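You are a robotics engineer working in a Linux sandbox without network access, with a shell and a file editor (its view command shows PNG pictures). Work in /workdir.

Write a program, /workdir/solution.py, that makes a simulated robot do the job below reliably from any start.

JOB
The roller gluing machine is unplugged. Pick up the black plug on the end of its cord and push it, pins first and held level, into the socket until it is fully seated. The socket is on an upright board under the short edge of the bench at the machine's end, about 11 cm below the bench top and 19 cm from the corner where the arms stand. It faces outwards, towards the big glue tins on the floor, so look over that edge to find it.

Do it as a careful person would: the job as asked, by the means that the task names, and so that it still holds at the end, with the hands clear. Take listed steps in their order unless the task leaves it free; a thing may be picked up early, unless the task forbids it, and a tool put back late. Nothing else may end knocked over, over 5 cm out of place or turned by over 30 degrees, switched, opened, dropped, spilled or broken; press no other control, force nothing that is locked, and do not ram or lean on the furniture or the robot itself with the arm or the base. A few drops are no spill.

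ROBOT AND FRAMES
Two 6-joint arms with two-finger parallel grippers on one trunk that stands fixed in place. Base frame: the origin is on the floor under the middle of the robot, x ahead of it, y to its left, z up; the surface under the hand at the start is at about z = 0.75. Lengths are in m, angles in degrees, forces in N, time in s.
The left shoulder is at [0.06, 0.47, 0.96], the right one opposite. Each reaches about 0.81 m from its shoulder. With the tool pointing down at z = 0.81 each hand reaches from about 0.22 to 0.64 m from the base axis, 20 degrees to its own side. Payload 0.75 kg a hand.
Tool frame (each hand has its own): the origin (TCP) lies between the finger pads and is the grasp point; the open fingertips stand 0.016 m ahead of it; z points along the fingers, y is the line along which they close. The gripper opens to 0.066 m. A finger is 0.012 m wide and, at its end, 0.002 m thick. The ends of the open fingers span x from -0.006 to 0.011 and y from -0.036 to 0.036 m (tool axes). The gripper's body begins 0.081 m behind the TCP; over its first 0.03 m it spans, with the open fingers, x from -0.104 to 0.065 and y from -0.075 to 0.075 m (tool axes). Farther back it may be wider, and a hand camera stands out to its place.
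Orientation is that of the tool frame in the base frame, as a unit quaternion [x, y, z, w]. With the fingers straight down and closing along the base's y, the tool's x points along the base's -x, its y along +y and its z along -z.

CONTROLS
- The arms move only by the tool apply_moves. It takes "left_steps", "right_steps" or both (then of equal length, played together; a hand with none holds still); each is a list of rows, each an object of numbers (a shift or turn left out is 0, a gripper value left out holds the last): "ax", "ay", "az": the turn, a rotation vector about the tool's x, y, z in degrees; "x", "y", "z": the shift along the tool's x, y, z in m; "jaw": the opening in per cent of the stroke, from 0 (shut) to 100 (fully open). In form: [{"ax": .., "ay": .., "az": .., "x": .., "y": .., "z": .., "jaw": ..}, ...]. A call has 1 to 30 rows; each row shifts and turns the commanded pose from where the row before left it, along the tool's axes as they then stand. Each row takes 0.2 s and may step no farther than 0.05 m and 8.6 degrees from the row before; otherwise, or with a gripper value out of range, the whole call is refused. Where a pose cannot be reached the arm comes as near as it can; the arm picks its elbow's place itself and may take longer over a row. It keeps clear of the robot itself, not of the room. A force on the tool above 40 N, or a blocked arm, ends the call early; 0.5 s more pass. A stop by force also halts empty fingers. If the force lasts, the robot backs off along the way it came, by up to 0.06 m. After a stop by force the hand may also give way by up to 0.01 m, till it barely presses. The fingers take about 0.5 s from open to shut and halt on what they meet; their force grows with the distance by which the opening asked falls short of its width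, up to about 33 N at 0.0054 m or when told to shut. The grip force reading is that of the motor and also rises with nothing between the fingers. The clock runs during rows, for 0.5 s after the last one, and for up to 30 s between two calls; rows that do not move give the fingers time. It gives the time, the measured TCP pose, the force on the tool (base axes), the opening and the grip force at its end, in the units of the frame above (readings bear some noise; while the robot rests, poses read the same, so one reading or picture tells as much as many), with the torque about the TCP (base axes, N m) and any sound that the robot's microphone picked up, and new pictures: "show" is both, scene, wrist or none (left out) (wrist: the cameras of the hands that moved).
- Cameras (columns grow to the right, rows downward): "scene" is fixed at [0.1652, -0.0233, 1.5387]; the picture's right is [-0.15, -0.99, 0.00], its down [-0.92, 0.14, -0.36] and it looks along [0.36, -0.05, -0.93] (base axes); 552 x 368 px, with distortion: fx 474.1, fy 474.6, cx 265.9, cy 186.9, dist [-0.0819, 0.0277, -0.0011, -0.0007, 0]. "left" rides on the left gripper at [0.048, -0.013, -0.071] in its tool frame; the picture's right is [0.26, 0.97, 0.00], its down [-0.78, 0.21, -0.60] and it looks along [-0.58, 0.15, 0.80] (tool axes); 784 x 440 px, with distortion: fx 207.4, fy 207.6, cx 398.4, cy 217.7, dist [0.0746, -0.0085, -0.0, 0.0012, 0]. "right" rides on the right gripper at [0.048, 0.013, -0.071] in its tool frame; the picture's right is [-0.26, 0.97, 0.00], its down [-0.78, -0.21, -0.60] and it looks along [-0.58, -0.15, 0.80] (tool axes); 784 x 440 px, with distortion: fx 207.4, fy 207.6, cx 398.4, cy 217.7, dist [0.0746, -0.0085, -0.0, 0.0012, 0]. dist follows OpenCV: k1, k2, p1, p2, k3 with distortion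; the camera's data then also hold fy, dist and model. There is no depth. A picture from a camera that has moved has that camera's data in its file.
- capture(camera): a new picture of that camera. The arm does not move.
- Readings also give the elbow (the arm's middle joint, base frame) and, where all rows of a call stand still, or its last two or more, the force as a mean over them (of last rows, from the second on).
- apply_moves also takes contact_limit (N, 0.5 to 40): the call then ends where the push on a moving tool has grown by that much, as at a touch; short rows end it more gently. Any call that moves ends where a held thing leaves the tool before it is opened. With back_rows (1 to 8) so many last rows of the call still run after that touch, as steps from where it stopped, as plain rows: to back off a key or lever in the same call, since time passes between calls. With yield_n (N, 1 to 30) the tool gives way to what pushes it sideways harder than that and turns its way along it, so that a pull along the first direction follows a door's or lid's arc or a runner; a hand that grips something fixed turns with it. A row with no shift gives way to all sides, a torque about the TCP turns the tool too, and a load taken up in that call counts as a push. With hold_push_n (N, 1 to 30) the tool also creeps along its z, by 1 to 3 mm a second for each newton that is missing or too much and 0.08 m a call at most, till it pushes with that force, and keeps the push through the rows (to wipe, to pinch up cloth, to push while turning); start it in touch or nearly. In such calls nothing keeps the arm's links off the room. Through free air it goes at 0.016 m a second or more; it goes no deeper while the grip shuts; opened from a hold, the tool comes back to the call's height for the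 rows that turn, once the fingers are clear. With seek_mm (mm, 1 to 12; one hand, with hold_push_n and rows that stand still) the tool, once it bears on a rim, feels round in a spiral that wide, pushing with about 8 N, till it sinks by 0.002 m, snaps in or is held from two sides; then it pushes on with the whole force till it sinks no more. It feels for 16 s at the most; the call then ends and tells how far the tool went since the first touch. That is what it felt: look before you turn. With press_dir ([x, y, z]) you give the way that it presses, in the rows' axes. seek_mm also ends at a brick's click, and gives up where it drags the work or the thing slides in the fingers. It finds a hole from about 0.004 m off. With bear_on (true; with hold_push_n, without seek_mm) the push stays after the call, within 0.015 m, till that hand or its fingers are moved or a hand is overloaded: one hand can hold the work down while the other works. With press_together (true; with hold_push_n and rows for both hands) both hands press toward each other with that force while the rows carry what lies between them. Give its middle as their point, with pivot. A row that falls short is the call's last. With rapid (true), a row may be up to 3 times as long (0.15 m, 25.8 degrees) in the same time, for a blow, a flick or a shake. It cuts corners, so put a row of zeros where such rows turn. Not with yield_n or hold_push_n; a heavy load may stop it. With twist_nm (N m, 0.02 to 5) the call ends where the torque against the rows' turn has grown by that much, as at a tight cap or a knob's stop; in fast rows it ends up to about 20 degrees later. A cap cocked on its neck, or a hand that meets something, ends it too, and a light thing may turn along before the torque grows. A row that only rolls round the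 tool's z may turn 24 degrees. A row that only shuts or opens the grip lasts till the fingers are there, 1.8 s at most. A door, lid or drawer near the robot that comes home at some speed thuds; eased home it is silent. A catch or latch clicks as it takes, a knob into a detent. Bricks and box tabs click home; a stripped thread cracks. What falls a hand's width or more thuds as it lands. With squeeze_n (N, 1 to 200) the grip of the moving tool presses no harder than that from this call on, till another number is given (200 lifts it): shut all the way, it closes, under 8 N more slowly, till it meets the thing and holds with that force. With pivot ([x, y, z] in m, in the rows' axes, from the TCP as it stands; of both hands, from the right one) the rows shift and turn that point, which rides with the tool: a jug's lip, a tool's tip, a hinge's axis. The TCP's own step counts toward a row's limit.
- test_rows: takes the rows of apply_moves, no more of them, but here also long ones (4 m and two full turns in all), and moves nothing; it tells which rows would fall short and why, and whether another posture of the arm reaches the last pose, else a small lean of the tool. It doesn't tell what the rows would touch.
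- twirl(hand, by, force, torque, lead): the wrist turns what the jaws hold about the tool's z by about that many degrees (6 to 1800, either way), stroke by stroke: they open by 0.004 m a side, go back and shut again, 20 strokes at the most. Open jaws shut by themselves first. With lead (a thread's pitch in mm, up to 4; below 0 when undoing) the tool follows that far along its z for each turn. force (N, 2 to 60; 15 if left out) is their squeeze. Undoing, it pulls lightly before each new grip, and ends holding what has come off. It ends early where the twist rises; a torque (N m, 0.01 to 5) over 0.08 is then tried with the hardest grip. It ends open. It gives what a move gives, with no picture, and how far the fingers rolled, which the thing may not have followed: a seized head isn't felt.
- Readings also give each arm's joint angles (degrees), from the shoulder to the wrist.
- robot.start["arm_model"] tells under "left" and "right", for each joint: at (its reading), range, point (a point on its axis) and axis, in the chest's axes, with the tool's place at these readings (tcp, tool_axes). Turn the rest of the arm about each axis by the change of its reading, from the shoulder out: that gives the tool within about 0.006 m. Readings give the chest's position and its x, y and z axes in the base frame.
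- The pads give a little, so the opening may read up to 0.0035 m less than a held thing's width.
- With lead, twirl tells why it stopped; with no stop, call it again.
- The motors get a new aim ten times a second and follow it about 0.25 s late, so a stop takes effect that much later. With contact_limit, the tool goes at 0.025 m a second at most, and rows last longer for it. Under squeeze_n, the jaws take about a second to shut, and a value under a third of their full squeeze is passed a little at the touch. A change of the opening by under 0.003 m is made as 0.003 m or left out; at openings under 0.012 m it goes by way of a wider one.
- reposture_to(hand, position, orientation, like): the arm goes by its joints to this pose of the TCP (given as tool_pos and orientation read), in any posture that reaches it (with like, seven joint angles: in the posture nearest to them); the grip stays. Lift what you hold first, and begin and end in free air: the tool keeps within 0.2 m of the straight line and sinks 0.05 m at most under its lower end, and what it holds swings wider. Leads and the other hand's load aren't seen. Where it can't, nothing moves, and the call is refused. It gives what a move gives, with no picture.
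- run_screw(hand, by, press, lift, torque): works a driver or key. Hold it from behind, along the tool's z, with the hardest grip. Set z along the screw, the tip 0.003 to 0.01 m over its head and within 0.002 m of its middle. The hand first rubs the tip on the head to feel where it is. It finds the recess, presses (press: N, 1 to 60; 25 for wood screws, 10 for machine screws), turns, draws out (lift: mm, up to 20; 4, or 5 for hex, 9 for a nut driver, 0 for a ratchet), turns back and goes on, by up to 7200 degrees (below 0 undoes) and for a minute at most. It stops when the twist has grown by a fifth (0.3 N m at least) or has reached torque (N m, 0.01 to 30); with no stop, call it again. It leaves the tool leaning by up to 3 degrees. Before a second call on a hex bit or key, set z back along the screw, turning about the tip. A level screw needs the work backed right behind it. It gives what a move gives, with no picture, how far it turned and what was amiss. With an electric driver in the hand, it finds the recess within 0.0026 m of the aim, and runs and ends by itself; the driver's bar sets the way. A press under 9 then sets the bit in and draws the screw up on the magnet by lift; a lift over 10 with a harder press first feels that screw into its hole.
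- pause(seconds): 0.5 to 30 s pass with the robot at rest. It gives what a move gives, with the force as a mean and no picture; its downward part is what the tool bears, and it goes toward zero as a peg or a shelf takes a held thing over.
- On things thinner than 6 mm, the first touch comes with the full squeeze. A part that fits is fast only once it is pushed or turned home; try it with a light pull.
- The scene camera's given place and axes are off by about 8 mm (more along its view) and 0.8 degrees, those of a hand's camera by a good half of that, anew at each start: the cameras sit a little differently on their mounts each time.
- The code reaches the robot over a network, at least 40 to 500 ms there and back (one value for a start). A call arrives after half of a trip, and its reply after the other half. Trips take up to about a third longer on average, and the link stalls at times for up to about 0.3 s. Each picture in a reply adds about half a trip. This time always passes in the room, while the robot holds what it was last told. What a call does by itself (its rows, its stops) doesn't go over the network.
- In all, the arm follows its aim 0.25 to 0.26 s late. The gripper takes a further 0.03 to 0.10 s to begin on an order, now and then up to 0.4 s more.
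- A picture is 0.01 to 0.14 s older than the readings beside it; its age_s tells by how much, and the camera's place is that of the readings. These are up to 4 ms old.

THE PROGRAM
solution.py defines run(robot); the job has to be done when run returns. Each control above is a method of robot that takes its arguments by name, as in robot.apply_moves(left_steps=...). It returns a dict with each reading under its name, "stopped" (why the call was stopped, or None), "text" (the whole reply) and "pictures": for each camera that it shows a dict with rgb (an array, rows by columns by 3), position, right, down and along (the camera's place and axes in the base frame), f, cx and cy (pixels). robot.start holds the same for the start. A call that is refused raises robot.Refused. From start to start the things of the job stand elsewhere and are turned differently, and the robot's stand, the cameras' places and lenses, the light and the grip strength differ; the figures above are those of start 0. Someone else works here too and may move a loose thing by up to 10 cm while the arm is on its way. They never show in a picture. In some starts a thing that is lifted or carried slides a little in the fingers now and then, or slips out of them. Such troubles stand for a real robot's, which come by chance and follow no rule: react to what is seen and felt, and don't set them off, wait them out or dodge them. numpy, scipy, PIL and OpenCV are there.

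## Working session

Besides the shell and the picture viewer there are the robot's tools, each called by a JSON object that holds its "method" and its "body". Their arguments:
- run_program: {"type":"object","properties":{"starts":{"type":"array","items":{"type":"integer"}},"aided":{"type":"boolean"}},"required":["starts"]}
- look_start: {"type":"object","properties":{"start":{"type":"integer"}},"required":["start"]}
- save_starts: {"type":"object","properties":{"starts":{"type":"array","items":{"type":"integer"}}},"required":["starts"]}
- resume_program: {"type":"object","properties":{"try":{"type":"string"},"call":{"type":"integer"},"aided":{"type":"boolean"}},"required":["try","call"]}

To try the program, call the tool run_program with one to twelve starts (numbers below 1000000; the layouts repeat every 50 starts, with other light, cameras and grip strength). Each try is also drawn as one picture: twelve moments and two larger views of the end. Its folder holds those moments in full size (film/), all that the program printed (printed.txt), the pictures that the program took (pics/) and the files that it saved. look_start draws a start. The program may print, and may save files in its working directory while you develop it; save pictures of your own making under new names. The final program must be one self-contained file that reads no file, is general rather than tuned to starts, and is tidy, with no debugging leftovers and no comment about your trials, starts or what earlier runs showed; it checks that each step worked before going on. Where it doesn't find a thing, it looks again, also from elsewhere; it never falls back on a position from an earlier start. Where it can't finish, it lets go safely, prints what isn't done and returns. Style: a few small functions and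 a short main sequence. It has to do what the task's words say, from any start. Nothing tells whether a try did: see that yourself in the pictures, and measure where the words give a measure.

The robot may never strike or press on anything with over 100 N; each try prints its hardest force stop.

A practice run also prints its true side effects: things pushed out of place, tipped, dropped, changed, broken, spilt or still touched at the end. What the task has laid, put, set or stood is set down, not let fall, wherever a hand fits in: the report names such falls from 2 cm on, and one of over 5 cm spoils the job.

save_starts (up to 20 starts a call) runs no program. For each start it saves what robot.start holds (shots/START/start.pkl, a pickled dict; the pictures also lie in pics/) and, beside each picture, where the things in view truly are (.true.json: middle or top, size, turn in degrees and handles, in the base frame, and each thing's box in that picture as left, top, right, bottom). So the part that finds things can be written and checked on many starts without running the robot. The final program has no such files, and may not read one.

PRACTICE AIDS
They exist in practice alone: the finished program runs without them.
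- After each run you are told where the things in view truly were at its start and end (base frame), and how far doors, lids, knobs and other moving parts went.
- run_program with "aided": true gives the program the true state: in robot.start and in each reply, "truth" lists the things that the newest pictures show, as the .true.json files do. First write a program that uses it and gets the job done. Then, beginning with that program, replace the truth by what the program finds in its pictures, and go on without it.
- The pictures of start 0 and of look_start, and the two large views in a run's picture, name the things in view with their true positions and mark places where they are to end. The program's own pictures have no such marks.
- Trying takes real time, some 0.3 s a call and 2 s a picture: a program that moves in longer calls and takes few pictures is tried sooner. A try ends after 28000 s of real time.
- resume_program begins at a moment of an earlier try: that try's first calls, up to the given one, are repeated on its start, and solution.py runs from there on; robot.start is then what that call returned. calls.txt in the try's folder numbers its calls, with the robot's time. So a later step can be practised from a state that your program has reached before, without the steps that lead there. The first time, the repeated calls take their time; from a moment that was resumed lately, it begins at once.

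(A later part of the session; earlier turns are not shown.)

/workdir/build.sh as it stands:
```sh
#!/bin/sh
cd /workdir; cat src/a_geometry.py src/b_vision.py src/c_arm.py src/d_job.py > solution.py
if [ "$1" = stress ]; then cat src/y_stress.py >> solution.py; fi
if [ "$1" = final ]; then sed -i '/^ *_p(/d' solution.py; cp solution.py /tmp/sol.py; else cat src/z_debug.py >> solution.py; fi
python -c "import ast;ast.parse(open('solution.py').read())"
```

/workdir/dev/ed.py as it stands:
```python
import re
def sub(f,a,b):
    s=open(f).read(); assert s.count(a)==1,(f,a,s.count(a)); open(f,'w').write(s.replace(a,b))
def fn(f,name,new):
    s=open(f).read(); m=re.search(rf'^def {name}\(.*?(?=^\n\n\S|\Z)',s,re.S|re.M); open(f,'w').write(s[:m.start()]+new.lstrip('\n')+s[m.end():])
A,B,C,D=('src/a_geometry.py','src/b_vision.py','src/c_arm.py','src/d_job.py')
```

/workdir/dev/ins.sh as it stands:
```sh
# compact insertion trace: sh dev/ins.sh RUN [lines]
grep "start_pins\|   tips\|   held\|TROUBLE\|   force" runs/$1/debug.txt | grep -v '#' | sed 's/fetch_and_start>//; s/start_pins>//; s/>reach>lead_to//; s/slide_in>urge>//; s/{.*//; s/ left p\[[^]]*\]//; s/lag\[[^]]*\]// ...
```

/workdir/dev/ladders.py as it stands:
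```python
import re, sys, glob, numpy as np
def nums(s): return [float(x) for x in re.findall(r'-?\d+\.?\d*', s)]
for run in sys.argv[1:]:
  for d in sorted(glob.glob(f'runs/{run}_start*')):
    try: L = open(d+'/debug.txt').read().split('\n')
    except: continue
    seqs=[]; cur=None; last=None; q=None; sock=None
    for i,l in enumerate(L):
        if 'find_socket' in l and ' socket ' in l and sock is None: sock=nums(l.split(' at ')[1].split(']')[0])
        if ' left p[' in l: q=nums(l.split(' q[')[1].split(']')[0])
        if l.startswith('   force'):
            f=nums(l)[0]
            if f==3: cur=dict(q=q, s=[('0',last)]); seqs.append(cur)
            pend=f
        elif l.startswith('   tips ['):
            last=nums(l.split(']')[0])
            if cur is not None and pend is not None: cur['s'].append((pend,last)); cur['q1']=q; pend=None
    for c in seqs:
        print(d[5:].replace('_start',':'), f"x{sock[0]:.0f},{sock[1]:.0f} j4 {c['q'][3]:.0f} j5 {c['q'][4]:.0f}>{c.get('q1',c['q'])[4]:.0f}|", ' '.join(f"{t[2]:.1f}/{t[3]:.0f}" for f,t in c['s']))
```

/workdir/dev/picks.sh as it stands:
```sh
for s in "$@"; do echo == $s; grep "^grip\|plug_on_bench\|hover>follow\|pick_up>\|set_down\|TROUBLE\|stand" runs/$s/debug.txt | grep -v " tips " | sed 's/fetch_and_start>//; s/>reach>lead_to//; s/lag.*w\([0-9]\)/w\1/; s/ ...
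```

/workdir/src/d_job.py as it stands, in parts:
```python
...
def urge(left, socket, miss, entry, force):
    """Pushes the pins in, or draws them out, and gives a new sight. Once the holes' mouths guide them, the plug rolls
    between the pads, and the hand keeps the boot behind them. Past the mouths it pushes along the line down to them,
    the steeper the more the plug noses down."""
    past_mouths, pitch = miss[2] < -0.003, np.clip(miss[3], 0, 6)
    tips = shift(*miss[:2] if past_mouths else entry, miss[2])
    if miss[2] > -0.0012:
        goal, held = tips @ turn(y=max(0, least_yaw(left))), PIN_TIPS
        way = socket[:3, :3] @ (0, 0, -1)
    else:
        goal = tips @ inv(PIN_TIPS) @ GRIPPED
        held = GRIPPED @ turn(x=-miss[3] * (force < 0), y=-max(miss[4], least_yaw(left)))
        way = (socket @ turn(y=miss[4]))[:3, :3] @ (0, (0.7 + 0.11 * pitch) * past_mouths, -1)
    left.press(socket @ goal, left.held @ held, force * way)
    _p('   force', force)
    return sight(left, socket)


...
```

{"method": "run_program", "body": {"starts": [307,312,311,120,70,306]}}

```text
start 307: the program ran to its end; ended at 170 s after 100 calls; force stops 1, the hardest at 40 N; side effects: none; picture: runs/056_start307/film.png
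truly, at the start (base frame, m): roller gluing machine plug middle [0.447, -0.17, 0.771], turned 151.0 degrees; socket middle [0.43, -0.002, 0.64], turned -180.0 degrees; wooden mallet middle [0.694, -0.316, 0.804], turned 151.0 degrees; white work tray middle [0.565, -0.385, 0.765], turned 90.0 degrees; tangle of rubber bands middle [0.659, -0.285, 0.769], turned 105.0 degrees; tangle of rubber bands middle [0.637, -0.204, 0.769], turned 105.0 degrees; glue pot lid middle [0.72, -0.409, 0.834], turned 90.0 degrees; tangle of rubber bands middle [0.615, -0.12, 0.769], turned 105.0 degrees; rubber band tin middle [0.666, -0.195, 0.769], turned 105.0 degrees; tangle of rubber bands middle [0.717, -0.269, 0.769], turned 105.0 degrees; tangle of rubber bands middle [0.695, -0.187, 0.769], turned 105.0 degrees; yellow glue pot middle [0.72, -0.409, 0.793], turned 90.0 degrees; yellow pull ring middle [0.671, -0.459, 0.752], turned 98.0 degrees; batch card middle [0.552, -0.57, 0.759], turned 99.0 degrees; glued block of batch cards middle [0.548, -0.575, 0.755], turned 92.0 degrees; tangle of rubber bands middle [0.673, -0.105, 0.769], turned 105.0 degrees
truly, at the end (base frame, m): roller gluing machine plug middle [0.43, 0.012, 0.64], turned 0.0 degrees; socket middle [0.43, -0.002, 0.64], turned -180.0 degrees; tangle of rubber bands middle [0.615, -0.12, 0.769], turned 105.0 degrees; roller gluing machine cord middle [0.653, 0.0, 0.574]; white work tray middle [0.565, -0.385, 0.765], turned 90.0 degrees; batch card middle [0.552, -0.57, 0.759], turned 99.0 degrees; glued block of batch cards middle [0.548, -0.575, 0.755], turned 92.0 degrees; tangle of rubber bands middle [0.673, -0.105, 0.769], turned 105.0 degrees; wooden mallet middle [0.694, -0.316, 0.804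], turned 151.0 degrees; rubber stamp middle [0.545, -0.7, 0.79], turned 90.0 degrees; tangle of rubber bands middle [0.637, -0.204, 0.769], turned 105.0 degrees; rubber band tin middle [0.666, -0.195, 0.769], turned 105.0 degrees; yellow pull ring middle [0.671, -0.459, 0.752], turned 98.0 degrees; glue pot lid middle [0.72, -0.409, 0.834], turned 90.0 degrees; tangle of rubber bands middle [0.659, -0.285, 0.769], turned 105.0 degrees; tangle of rubber bands middle [0.695, -0.187, 0.769], turned 105.0 degrees
The plug is seated in the socket.

start 312: the program ran to its end; ended at 158 s after 77 calls; force stops 0; side effects: none; picture: runs/056_start312/film.png
truly, at the start (base frame, m): roller gluing machine plug middle [0.452, -0.167, 0.771], turned 116.0 degrees; wooden mallet middle [0.694, -0.316, 0.804], turned 151.0 degrees; white work tray middle [0.565, -0.385, 0.765], turned 90.0 degrees; tangle of rubber bands middle [0.659, -0.285, 0.769], turned 105.0 degrees; glue pot lid middle [0.72, -0.409, 0.834], turned 90.0 degrees; tangle of rubber bands middle [0.637, -0.204, 0.769], turned 105.0 degrees; batch card middle [0.552, -0.57, 0.759], turned 99.0 degrees; yellow pull ring middle [0.671, -0.459, 0.752], turned 98.0 degrees; yellow glue pot middle [0.72, -0.409, 0.793], turned 90.0 degrees; glued block of batch cards middle [0.548, -0.575, 0.755], turned 92.0 degrees; rubber band tin middle [0.666, -0.195, 0.769], turned 105.0 degrees; tangle of rubber bands middle [0.717, -0.269, 0.769], turned 105.0 degrees; tangle of rubber bands middle [0.615, -0.12, 0.769], turned 105.0 degrees; tangle of rubber bands middle [0.695, -0.187, 0.769], turned 105.0 degrees; tally sheet middle [0.687, -0.557, 0.764], its own corners [[0.772,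 -0.627, 0.763], [0.781, -0.5, 0.764], [0.602, -0.487, 0.764], [0.593, -0.615, 0.763]], 100% lying open; tally book middle [0.703, -0.559, 0.758], turned 86.0 degrees
truly, at the end (base frame, m): roller gluing machine plug middle [0.43, 0.012, 0.64], turned -1.0 degrees; socket middle [0.43, -0.002, 0.64], turned -180.0 degrees; tangle of rubber bands middle [0.615, -0.12, 0.769], turned 105.0 degrees; roller gluing machine cord middle [0.655, 0.01, 0.579]; white work tray middle [0.565, -0.385, 0.765], turned 90.0 degrees; batch card middle [0.552, -0.57, 0.759], turned 99.0 degrees; tangle of rubber bands middle [0.673, -0.105, 0.769], turned 105.0 degrees; glued block of batch cards middle [0.548, -0.575, 0.755], turned 92.0 degrees; wooden mallet middle [0.694, -0.316, 0.804], turned 151.0 degrees; rubber stamp middle [0.545, -0.7, 0.79], turned 90.0 degrees; tangle of rubber bands middle [0.637, -0.204, 0.769], turned 105.0 degrees; rubber band tin middle [0.666, -0.195, 0.769], turned 105.0 degrees; yellow pull ring middle [0.671, -0.459, 0.752], turned 98.0 degrees; tangle of rubber bands middle [0.695, -0.187, 0.769], turned 105.0 degrees; glue pot lid middle [0.72, -0.409, 0.834], turned 90.0 degrees; tangle of rubber bands middle [0.659, -0.285, 0.769], turned 105.0 degrees
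The plug is seated in the socket.

start 311: the program ran to its end; ended at 147 s after 75 calls; force stops 0; side effects: none; picture: runs/056_start311/film.png
truly, at the start (base frame, m): roller gluing machine plug middle [0.457, -0.192, 0.77], turned 68.0 degrees; socket middle [0.43, -0.052, 0.64], turned -180.0 degrees; wooden mallet middle [0.694, -0.366, 0.804], turned 151.0 degrees; white work tray middle [0.565, -0.435, 0.765], turned 90.0 degrees; tangle of rubber bands middle [0.659, -0.335, 0.769], turned 105.0 degrees; tangle of rubber bands middle [0.637, -0.254, 0.769], turned 105.0 degrees; glue pot lid middle [0.72, -0.459, 0.834], turned 90.0 degrees; tangle of rubber bands middle [0.615, -0.17, 0.769], turned 105.0 degrees; batch card middle [0.552, -0.62, 0.759], turned 99.0 degrees; rubber band tin middle [0.666, -0.245, 0.769], turned 105.0 degrees; glued block of batch cards middle [0.548, -0.625, 0.755], turned 92.0 degrees; yellow pull ring middle [0.671, -0.509, 0.752], turned 98.0 degrees; yellow glue pot middle [0.72, -0.459, 0.793], turned 90.0 degrees; tangle of rubber bands middle [0.717, -0.319, 0.769], turned 105.0 degrees; tangle of rubber bands middle [0.695, -0.237, 0.769], turned 105.0 degrees; tangle of rubber bands middle [0.673, -0.155, 0.769], turned 105.0 degrees
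truly, at the end (base frame, m): roller gluing machine plug middle [0.43, -0.038, 0.64], turned 0.0 degrees; socket middle [0.43, -0.052, 0.64], turned -180.0 degrees; tangle of rubber bands middle [0.615, -0.17, 0.769], turned 105.0 degrees; roller gluing machine cord middle [0.659, -0.041, 0.584]; white work tray middle [0.565, -0.435, 0.765], turned 90.0 degrees; wooden mallet middle [0.694, -0.366, 0.804], turned 151.0 degrees; tangle of rubber bands middle [0.673, -0.155, 0.769], turned 105.0 degrees; batch card middle [0.552, -0.62, 0.759], turned 99.0 degrees; glued block of batch cards middle [0.548, -0.625, 0.755], turned 92.0 degrees; tangle of rubber bands middle [0.637, -0.254, 0.769], turned 105.0 degrees; tangle of rubber bands middle [0.659, -0.335, 0.769], turned 105.0 degrees; rubber band tin middle [0.666, -0.245, 0.769], turned 105.0 degrees; glue pot lid middle [0.72, -0.459, 0.834], turned 90.0 degrees; yellow pull ring middle [0.671, -0.509, 0.752], turned 98.0 degrees; rubber stamp middle [0.545, -0.75, 0.79], turned 90.0 degrees; tangle of rubber bands middle [0.695, -0.237, 0.769], turned 105.0 degrees
The plug is seated in the socket.

start 120: the program ran to its end; ended at 151 s after 79 calls; force stops 0; side effects: none; picture: runs/056_start120/film.png
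truly, at the start (base frame, m): roller gluing machine plug middle [0.31, -0.077, 0.769], turned -84.0 degrees; socket middle [0.43, -0.002, 0.64], turned -180.0 degrees; wooden mallet middle [0.695, -0.316, 0.804], turned 151.0 degrees; tangle of rubber bands middle [0.615, -0.12, 0.769], turned 105.0 degrees; tangle of rubber bands middle [0.637, -0.203, 0.769], turned 105.0 degrees; roller gluing machine cord middle [0.501, -0.002, 0.67]; white work tray middle [0.565, -0.385, 0.765], turned 90.0 degrees; rubber band tin middle [0.666, -0.194, 0.769], turned 105.0 degrees; tangle of rubber bands middle [0.659, -0.284, 0.769], turned 105.0 degrees; tangle of rubber bands middle [0.673, -0.105, 0.769], turned 105.0 degrees; tangle of rubber bands middle [0.695, -0.187, 0.769], turned 105.0 degrees; tangle of rubber bands middle [0.717, -0.269, 0.769], turned 105.0 degrees; glue pot lid middle [0.72, -0.408, 0.834], turned 90.0 degrees
truly, at the end (base frame, m): roller gluing machine plug middle [0.43, 0.012, 0.64], turned 0.0 degrees; socket middle [0.43, -0.002, 0.64], turned -180.0 degrees; roller gluing machine cord middle [0.558, 0.014, 0.632]; tangle of rubber bands middle [0.615, -0.12, 0.769], turned 105.0 degrees; white work tray middle [0.565, -0.385, 0.765], turned 90.0 degrees; batch card middle [0.552, -0.57, 0.759], turned 99.0 degrees; glued block of batch cards middle [0.548, -0.575, 0.755], turned 92.0 degrees; tangle of rubber bands middle [0.673, -0.105, 0.769], turned 105.0 degrees; wooden mallet middle [0.695, -0.316, 0.804], turned 151.0 degrees; tangle of rubber bands middle [0.637, -0.203, 0.769], turned 105.0 degrees; rubber band tin middle [0.666, -0.194, 0.769], turned 105.0 degrees; yellow pull ring middle [0.672, -0.459, 0.752], turned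 98.0 degrees; glue pot lid middle [0.72, -0.408, 0.834], turned 90.0 degrees; tangle of rubber bands middle [0.659, -0.284, 0.769], turned 105.0 degrees; tangle of rubber bands middle [0.695, -0.187, 0.769], turned 105.0 degrees; tally sheet middle [0.687, -0.557, 0.764], its own corners [[0.773, -0.627, 0.763], [0.782, -0.499, 0.764], [0.602, -0.487, 0.764], [0.593, -0.615, 0.763]], 100% lying open
The plug is seated in the socket.

start 70: the program ran to its end; ended at 166 s after 83 calls; force stops 0; side effects: none; picture: runs/056_start70/film.png
truly, at the start (base frame, m): roller gluing machine plug middle [0.31, -0.077, 0.769], turned -84.0 degrees; socket middle [0.43, -0.002, 0.64], turned -180.0 degrees; wooden mallet middle [0.694, -0.316, 0.804], turned 151.0 degrees; tangle of rubber bands middle [0.637, -0.204, 0.769], turned 105.0 degrees; tangle of rubber bands middle [0.615, -0.12, 0.769], turned 105.0 degrees; white work tray middle [0.565, -0.385, 0.765], turned 90.0 degrees; tangle of rubber bands middle [0.659, -0.285, 0.769], turned 105.0 degrees; rubber band tin middle [0.666, -0.195, 0.769], turned 105.0 degrees; tangle of rubber bands middle [0.695, -0.187, 0.769], turned 105.0 degrees; tangle of rubber bands middle [0.673, -0.105, 0.769], turned 105.0 degrees; tangle of rubber bands middle [0.717, -0.269, 0.769], turned 105.0 degrees; glue pot lid middle [0.72, -0.409, 0.834], turned 90.0 degrees; roller gluing machine cord middle [0.501, -0.002, 0.67]; yellow glue pot middle [0.72, -0.409, 0.793], turned 90.0 degrees; yellow pull ring middle [0.671, -0.459, 0.752], turned 98.0 degrees; leather strip middle [0.768, -0.202, 0.751], turned 110.0 degrees
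truly, at the end (base frame, m): roller gluing machine plug middle [0.43, 0.012, 0.64], turned 0.0 degrees; socket middle [0.43, -0.002, 0.64], turned -180.0 degrees; roller gluing machine cord middle [0.552, 0.024, 0.678]; tangle of rubber bands middle [0.615, -0.12, 0.769], turned 105.0 degrees; white work tray middle [0.565, -0.385, 0.765], turned 90.0 degrees; batch card middle [0.552, -0.57, 0.759], turned 99.0 degrees; glued block of batch cards middle [0.548, -0.575, 0.755], turned 92.0 degrees; tangle of rubber bands middle [0.673, -0.105, 0.769], turned 105.0 degrees; wooden mallet middle [0.694, -0.316, 0.804], turned 151.0 degrees; tangle of rubber bands middle [0.637, -0.204, 0.769], turned 105.0 degrees; yellow pull ring middle [0.671, -0.459, 0.752], turned 98.0 degrees; rubber band tin middle [0.666, -0.195, 0.769], turned 105.0 degrees; glue pot lid middle [0.72, -0.409, 0.834], turned 90.0 degrees; tangle of rubber bands middle [0.659, -0.285, 0.769], turned 105.0 degrees; tangle of rubber bands middle [0.695, -0.187, 0.769], turned 105.0 degrees; tally sheet middle [0.687, -0.557, 0.764], its own corners [[0.772, -0.627, 0.763], [0.781, -0.5, 0.764], [0.602, -0.487, 0.764], [0.593, -0.615, 0.763]], 100% lying open
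The plug is seated in the socket.

start 306: the program ran to its end; ended at 142 s after 84 calls; force stops 0; side effects: none; picture: runs/056_start306/film.png
truly, at the start (base frame, m): roller gluing machine plug middle [0.482, -0.089, 0.771], turned 101.0 degrees; socket middle [0.48, -0.002, 0.64], turned -180.0 degrees; wooden mallet middle [0.745, -0.316, 0.804], turned 151.0 degrees; tangle of rubber bands middle [0.665, -0.12, 0.769], turned 105.0 degrees; tangle of rubber bands middle [0.687, -0.203, 0.769], turned 105.0 degrees; white work tray middle [0.615, -0.385, 0.765], turned 90.0 degrees; tangle of rubber bands middle [0.709, -0.284, 0.769], turned 105.0 degrees; rubber band tin middle [0.716, -0.194, 0.769], turned 105.0 degrees
truly, at the end (base frame, m): roller gluing machine plug middle [0.48, 0.012, 0.64], turned 0.0 degrees; socket middle [0.48, -0.002, 0.64], turned -180.0 degrees; roller gluing machine cord middle [0.708, -0.009, 0.573]; tangle of rubber bands middle [0.723, -0.105, 0.769], turned 105.0 degrees; white work tray middle [0.615, -0.385, 0.765], turned 90.0 degrees; batch card middle [0.602, -0.57, 0.759], turned 99.0 degrees; glued block of batch cards middle [0.598, -0.575, 0.755], turned 92.0 degrees; wooden mallet middle [0.745, -0.316, 0.804], turned 151.0 degrees; rubber band tin middle [0.716, -0.194, 0.769], turned 105.0 degrees; rubber stamp middle [0.595, -0.7, 0.79], turned 90.0 degrees
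The plug is seated in the socket.
```

```bash
cd /workdir; python dev/ladders.py 056; grep '!!' runs/056_*/debug.txt | cut -c1-150; sh dev/ins.sh 056_start307 32 | tail -24
```

```text
056:120 x418,14 j4 129 j5 17>22| 0.1/0 -1.1/1 -3.3/3 -5.5/1 -8.0/0 -10.6/0
056:306 x486,8 j4 106 j5 24>25| -1.5/0 -2.4/1 -2.6/1 -3.4/3 -5.8/-1 -6.7/-1 -7.9/-0 -9.3/1
056:307 x409,4 j4 129 j5 18>21| -1.3/-0 -1.6/0 -2.6/4 -3.8/8 -3.7/9 3.2/10
056:307 x409,4 j4 138 j5 37>39| -1.3/-0 -2.1/0 -3.3/2 -6.3/1 -8.9/0 -11.2/1
056:311 x423,-45 j4 99 j5 12>13| -1.6/0 -2.2/1 -3.1/2 -5.6/0 -6.8/0 -8.6/1 -9.2/1
056:312 x415,10 j4 119 j5 14>16| -0.7/-0 -1.1/0 -4.3/2 -6.9/1 -8.1/2 -11.0/1
056:70 x416,13 j4 126 j5 16>21| -1.8/1 -3.0/1 -4.2/4 -5.5/2 -7.4/0 -8.6/0 -10.4/0
runs/056_start120/debug.txt:  !! 74 press_home>push>press>drive None snap []
runs/056_start306/debug.txt:  !! 79 press_home>push>press>drive None snap []
runs/056_start307/debug.txt:  !! 95 press_home>push>press>drive stopped in row 3 (left hand): the force on the tool passed its limit at 40 N (the read
runs/056_start311/debug.txt:  !! 70 press_home>push>press>drive None snap []
runs/056_start312/debug.txt:  !! 72 press_home>push>press>drive None snap []
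runs/056_start70/debug.txt:  !! 78 press_home>push>press>drive None snap []
 c36 go q[ 37.9 42.7 107. 104.3 21.3 -121.8] w9.6 F[-7.6 5.7 6.7]  | tips [-11.3 -44.1 69. 2.4 1.2 4.9] 
 c38 go q[ 42.3 50.5 99.8 122.7 19.6 -137.1] w9.6 F[-6.7 6.8 8.7]  | tips [ -2.5 -12.6 29.3 1.2 0.3 1.9] 
 c40 go q[ 43.9 53. 97.2 128.8 19.5 -141.8] w9.6 F[-7.4 8.8 8.2]  | tips [-2.2 -3.4 13.1 0.3 0.4 1. ] 
 c42 line_up>go q[ 44.5 54. 96. 130.7 19.2 -143.1] w9.6 F[-8.1 9.2 9.1]  | tips [-0.7 0.1 7.8 0. 0.1 0.6] 
 c44 line_up>go q[ 44.7 54.4 95.1 130.5 18.8 -142.4] w9.6 F[-7.6 9.8 8.9]  | tips [-0.5 0.6 4.3 -0.1 0.1 0.7] 
 c46 line_up>go q[ 45.1 54.5 94.5 129.8 18.3 -141.5] w9.6 F[-8.6 10.6 7.9]  | tips [-0.2 -0.8 0.9 -0.3 0.2 0.6] 
 c48 line_up>go q[ 45.4 54.7 94.2 129.8 18.1 -141.2] w9.6 F[-8.3 10.7 8.9]  | tips [-1.8 0.4 -1.3 -0. 0.7 0.5] 
 c50 press q[ 45.4 54.7 94. 128.8 17.7 -140.6] w9.6 F[-5.4 11. 7.1]  | force 3 | tips [-1.4 0.4 -1.6 0.2 0.2 0.5] 
 c52 press q[ 45.7 54.7 93.6 127.9 17.6 -140. ] w9.6 F[-6.4 11.1 7.3]  | force 5 | tips [-0.4 1.3 -2.6 4.1 -4. 1.8] 
 c54 press q[ 45.1 55.2 93.6 128.2 20.9 -141. ] w9.6 F[-8.8 12.5 9. ]  | force 7 | tips [ 0.1 1.4 -3.8 8.2 -6.7 3.2] 
 c56 press q[ 45.1 55.2 93.6 128.6 21. -143.3] w9.6 F[ 3.4 -9.8 -10.9]  | force -3 | tips [ 0.3 1.5 -3.7 9.2 -5.9 2.5] 
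 c58 press q[ 43.9 54.7 93.5 127.1 21. -143.5] w9.6 F[ 4.1 -6.8 -13.7]  | force -6 | tips [ 8.8 -2.4 3.2 9.9 -3.5 3.1] 
 c60 go q[ 40.6 56.1 96.3 126.4 30.8 -146.8] w9.6 F[ 1.8 -1.9 3.9] 
 c61 go q[ 34.6 49.4 109.1 131. 41.5 -157.4] w9.6 F[ 9.7 -6.8 -14.5]  | tips [ 1.1 -38. 60.4 0.2 -0. 0.5] 
 c63 go q[ 38.7 54.3 103.4 135.4 40.1 -158.4] w9.6 F[-8.1 8.1 8.7]  | tips [ -1.8 -16.2 27.3 -0.4 -0. 0.5] 
 c65 go q[ 40.3 56.9 99.9 136.7 38.7 -158.3] w9.6 F[-8.1 7.5 8.1]  | tips [-0.9 -4.8 13. -0.1 0.1 0.3] 
 c67 line_up>go q[ 41. 58. 98.5 137.4 38.3 -158.4] w9.6 F[-8. 9.5 8.2]  | tips [-1.1 0.1 7.1 -0. 0. 0.4] 
 c69 line_up>go q[ 41.4 58.3 97.6 137.5 37.7 -158. ] w9.6 F[-8.5 8.6 8.8]  | tips [-0.7 0.4 2.8 -0.1 0.2 0.3] 
 c71 line_up>go q[ 41.8 58.4 96.9 137.4 37.2 -157.5] w9.6 F[-8.9 9.7 8.2]  | tips [-0.6 0.1 -1.3 -0.1 -0.1 0.5] 
 c73 press q[ 42. 58.4 96.9 137.9 37. -157.5] w9.6 F[-6.7 10.1 8.3]  | force 3 | tips [-0.9 0.1 -2.1 0.1 -0.3 0.4] 
 c75 press q[ 42.2 58.4 96.7 138. 37.2 -157.9] w9.6 F[-5.3 9.8 5.7]  | force 5 | tips [-0.4 0.1 -3.3 1.8 -1.6 0. ] 
 c77 press q[ 42.1 59.2 96.2 138.1 38.6 -157.7] w9.6 F[-5.5 10.1 13. ]  | force 7 | tips [-0.2 0.3 -6.3 0.8 -2.2 0.2] 
 c79 press q[ 42.2 59.5 95.6 137.9 38.6 -157.1] w9.6 F[-7.2 13.5 15.8]  | force 9 | tips [ 0. 0.4 -8.9 0.4 -2.2 0.4] 
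 c81 press q[ 42.4 59.7 95.1 137.8 38.6 -157.1] w9.6 F[-7.6 18. 15.5]  | force 11 | tips [ 0.1 0.3 -11.2 0.6 -1.4 0.4]  | tips 0.66 [ 1.1 0.9 -12.9 -0.1 -1.7 0. ]  | tips 0.64 [ 0.1 0.9 -12.
```

```bash
cd /workdir && python - <<'E'
exec(open('dev/ed.py').read())
sub(D,"(0, (0.7 + 0.11 * pitch) * past_mouths, -1)","(0, 0.7 + 0.11 * pitch if past_mouths else 0.2 * pitch, -1)")
E
./build.sh; grep -B6 -A3 '!! 95' runs/056_start307/debug.txt | cut -c1-260; sh dev/picks.sh 055_start301 | cut -c1-200 | head -40
```

```text
  c92 press_home>push>press left p[422.5  39.7 656.9] q[  46.    58.3   92.3  134.5   15.8 -165.2] lag[ 0.7  0.4 -0.6  0.9  0.6 -0.6] w0.0 F[-8.9 15.6 10.5] {'rest': 2}
   finger 12 [-0.4 -0.8 32.1  0.1  0.5  0. ]
  c93 press_home>push>press left p[425.2  37.  659.3] q[  46.    58.3   91.8  134.9   15.7 -165.3] lag[ 1.6  0.1 -1.  -0.   1.1  0.2] w0.0 F[-8.3 22.  11.7] {'rest': 2}
   finger 17 [ 2.3 -3.2 29.1 -0.3  0.3 -0.3]
  c94 press_home>push>press left p[430.   33.6 662.1] q[  46.    58.4   90.7  134.4   15.2 -164.3] lag[ 2.6 -0.3 -0.9  0.7  1.7 -0.8] w0.0 F[-8.8 30.  12.3] {'rest': 2}
   finger 22 [ 7.1 -6.  25.5 -0.7 -0.2 -0.5]
  !! 95 press_home>push>press>drive stopped in row 3 (left hand): the force on the tool passed its limit at 40 N (the readings are from after the stop); the commanded pose is now the measured one snap []
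  c95 press_home>push>press left p[434.2  32.6 663.9] q[  45.9   58.5   90.1  134.6   14.9 -164.3] lag[0. 0. 0. 0. 0. 0.] w0.0 F[-7.6 36.1 13.8] {'rest': 2}
  c96 press_home>push>relax left p[433.3  33.6 662.4] q[  45.9   58.5   90.2  134.6   14.6 -164.5] lag[-0.1 -1.   0.1  0.  -0.   0.2] w0.0 F[  5.3  -8.2 -10.2] {'rest': 1}
  c97 press_home>push>go>reach>lead_to left p[427.   59.2 673. ] q[  43.9   54.6   96.5  131.8   16.3 -163.5] lag[-0.1 -1.6  0.4  2.1 -0.1 -1.9] w0.0 F[  6.9  -8.4 -14.1] {'stride': 0.01}
== 055_start301
c4 t10 #4 find_plug>plug_on_bench plug 0.77 at [489.8 -82.8 776.3] [-123.7 0. 0.5] 
c6 t18 #6 find_plug>plug_on_bench plug 0.79 at [493.5 -88. 777. ] [-123.6 -1.2 -0.3] 
c6 t18 #7 find_plug>plug_on_bench plug 0.26 at [517.5 -10. 761.9] [-119.5 23.6 27.9] 
c6 t18 #8 find_plug>plug_on_bench plug 0.42 at [ 553.8 -233.3 776.5] [17.4 25.5 28. ] 
c6 t18 #9 find_plug>plug_on_bench plug 0.79 at [493.4 -88. 777. ] [-124. -0.9 -0.6] 
grip lean 20 side 12 flip 1 [ 32.9 57.3 53.2 25.3 69.6 -124. ] [ 41.5 31.3 93.8 22.1 41. -80. ] True
 c7 fetch>pick_up right p[514.8 -78.9 903.3] q[ 33.1 45.3 53.8 25.2 69.2 -123.8] w65.9 F[-22.9 -13.9 -3.1] 
 c8 fetch>pick_up>hover>go right p[494. -92.9 833.9] q[ 32.9 52.7 52.4 24.7 74.8 -121.8] w65.9 F[-22.9 -15.1 1.8] 
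c9 t45 #11 fetch>pick_up>plug_on_bench plug 0.79 at [493.7 -86.3 782.2] [-123.5 0.7 0.1] 
c9 t45 #12 fetch>pick_up>plug_on_bench plug 0.79 at [493.7 -86.4 782.2] [-123.6 0.8 0.1] 
 c10 fetch>pick_up>hover>go right p[497.2 -88.3 809.3] q[ 33.5 54.3 53.8 24.2 70. -123. ] w65.9 F[4.6 2.3 4.8] 
c11 t53 #14 fetch>pick_up>follow plug 0.79 at [493.8 -86.6 782. ] [-124.1 0.9 0.2] 
 c12 fetch>pick_up>go right p[496.6 -88.3 790. ] q[ 33.6 55.9 54.5 24.2 67.8 -123.5] w65.9 F[5. 2.8 4.8] 
 c13 fetch>pick_up>go right p[496.8 -88.8 789.7] q[ 33.6 55.8 54.8 24.3 67.5 -123.8] w65.9 F[16.2 11.5 -2.5] 
 c14 fetch>pick_up>take>grip right p[496.9 -88.7 789.1] q[ 33.6 55.7 55.1 24.3 67.2 -123.9] w37.8 F[17.2 12. -0.8] 
 c15 fetch>pick_up>go right p[496.5 -88.2 826.5] q[ 33.6 52.5 54. 23.8 71.2 -122.3] w28.9 F[14.4 10.8 -5.6] 
 !! 16 fetch>pick_up>carry_low>drive stopped in row 1 (right hand): the held thing left the tool; the commanded pose is now the measured one None []
 c16 fetch>pick_up>carry_low right p[496.3 -88.5 828. ] q[ 33.6 52.2 54.2 23.8 71.2 -121.9] w0.0 F[-14.3 -8.3 -0.7] 
TROUBLE the plug left the right hand
c29 t96 #19 find_plug>plug_on_bench plug 0.76 at [480. -79.7 776.4] [-139.7 -3.7 0.5] 
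c31 t104 #21 find_plug>plug_on_bench plug 0.80 at [483.1 -86. 777.2] [-139. 5.7 -0.5] 
c31 t104 #22 find_plug>plug_on_bench plug 0.28 at [546.3 18.7 741.5] [81.6 0.2 0.4] 
c31 t104 #23 find_plug>plug_on_bench plug 0.69 at [ 596.5 -182.4 794.4] [144.9 28.4 -24.1] 
c31 t104 #24 find_plug>plug_on_bench plug 0.78 at [483.6 -85.6 776.4] [-138. 3.9 0.2] 
grip lean 20 side -0 flip 1 [ 36.3 58.7 48.5 16.6 74.9 -100.5] [ 40. 35. 86.5 23. 52.2 -78.3] True
 c32 fetch>pick_up right p[502.6 -72.7 906.3] q[ 36.7 46.3 49.3 16.3 74.4 -100.1] w65.5 F[-21.8 -15.9 -2.4] 
 c33 fetch>pick_up>hover>go right p[485.1 -88.1 834.2] q[ 36.4 54.5 46.9 16.3 80.2 -98.9] w65.5 F[-24. -17. -0.2] 
c34 t127 #26 fetch>pick_up>plug_on_bench plug 0.86 at [483.7 -83.9 781.6] [-137.8 6.6 -0.6] 
c34 t127 #27 fetch>pick_up>plug_on_bench plug 0.86 at [483.7 -83.9 781.6] [-137.7 6.3 -0.6] 
 c35 fetch>pick_up>hover>go right p[487.9 -85.4 810.4] q[ 37.2 57.4 45.5 13.9 78.6 -98.1] w65.5 F[-22.1 -17.6 1.7] 
c36 t136 #29 fetch>pick_up>follow plug 0.87 at [484.3 -84.5 781.3] [-138. 6.8 -0.6] 
 c37 fetch>pick_up>go right p[487.2 -87.5 788. ] q[ 37.3 59.2 46.2 13.5 76.7 -98. ] w65.5 F[4.1 2.5 4.3] 
 c38 fetch>pick_up>take>grip right p[486.3 -87.8 785.6] q[ 37.4 59.2 46.7 13.4 76.2 -98. ] w35.2 F[9.1 5.5 7.1] 
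 c39 fetch>pick_up>go right p[481.7 -89.2 817.3] q[ 37.6 56.7 45.5 13.1 81.1 -97. ] w35.2 F[-2.1 -1.5 -9.4] 
 c40 fetch>pick_up>carry_low right p[460.1 -84.4 821.8] q[ 38.6 49.2 59.4 15.9 71.2 -91.2] w35.2 F[23.5 17.3 -6. ] 
 c41 fetch>pick_up>carry_low right p[436.5 -87.8 825.4] q[ 39.2 42.1 73. 19.4 61.5 -85.2] w35.0 F[19.5 13.7 -5. ] 
 !! 42 fetch>pick_up>carry_low>drive stopped in row 2 (right hand): the held thing left the tool; the commanded pose is now the measured one None []
 c42 fetch>pick_up>carry_low right p[409.4 -97.6 829. ] q[ 40. 34.9 86.3 22.6 52.1 -78.4] w0.0 F[7.1 5.7 1.1] 
TROUBLE the plug left the right hand
```

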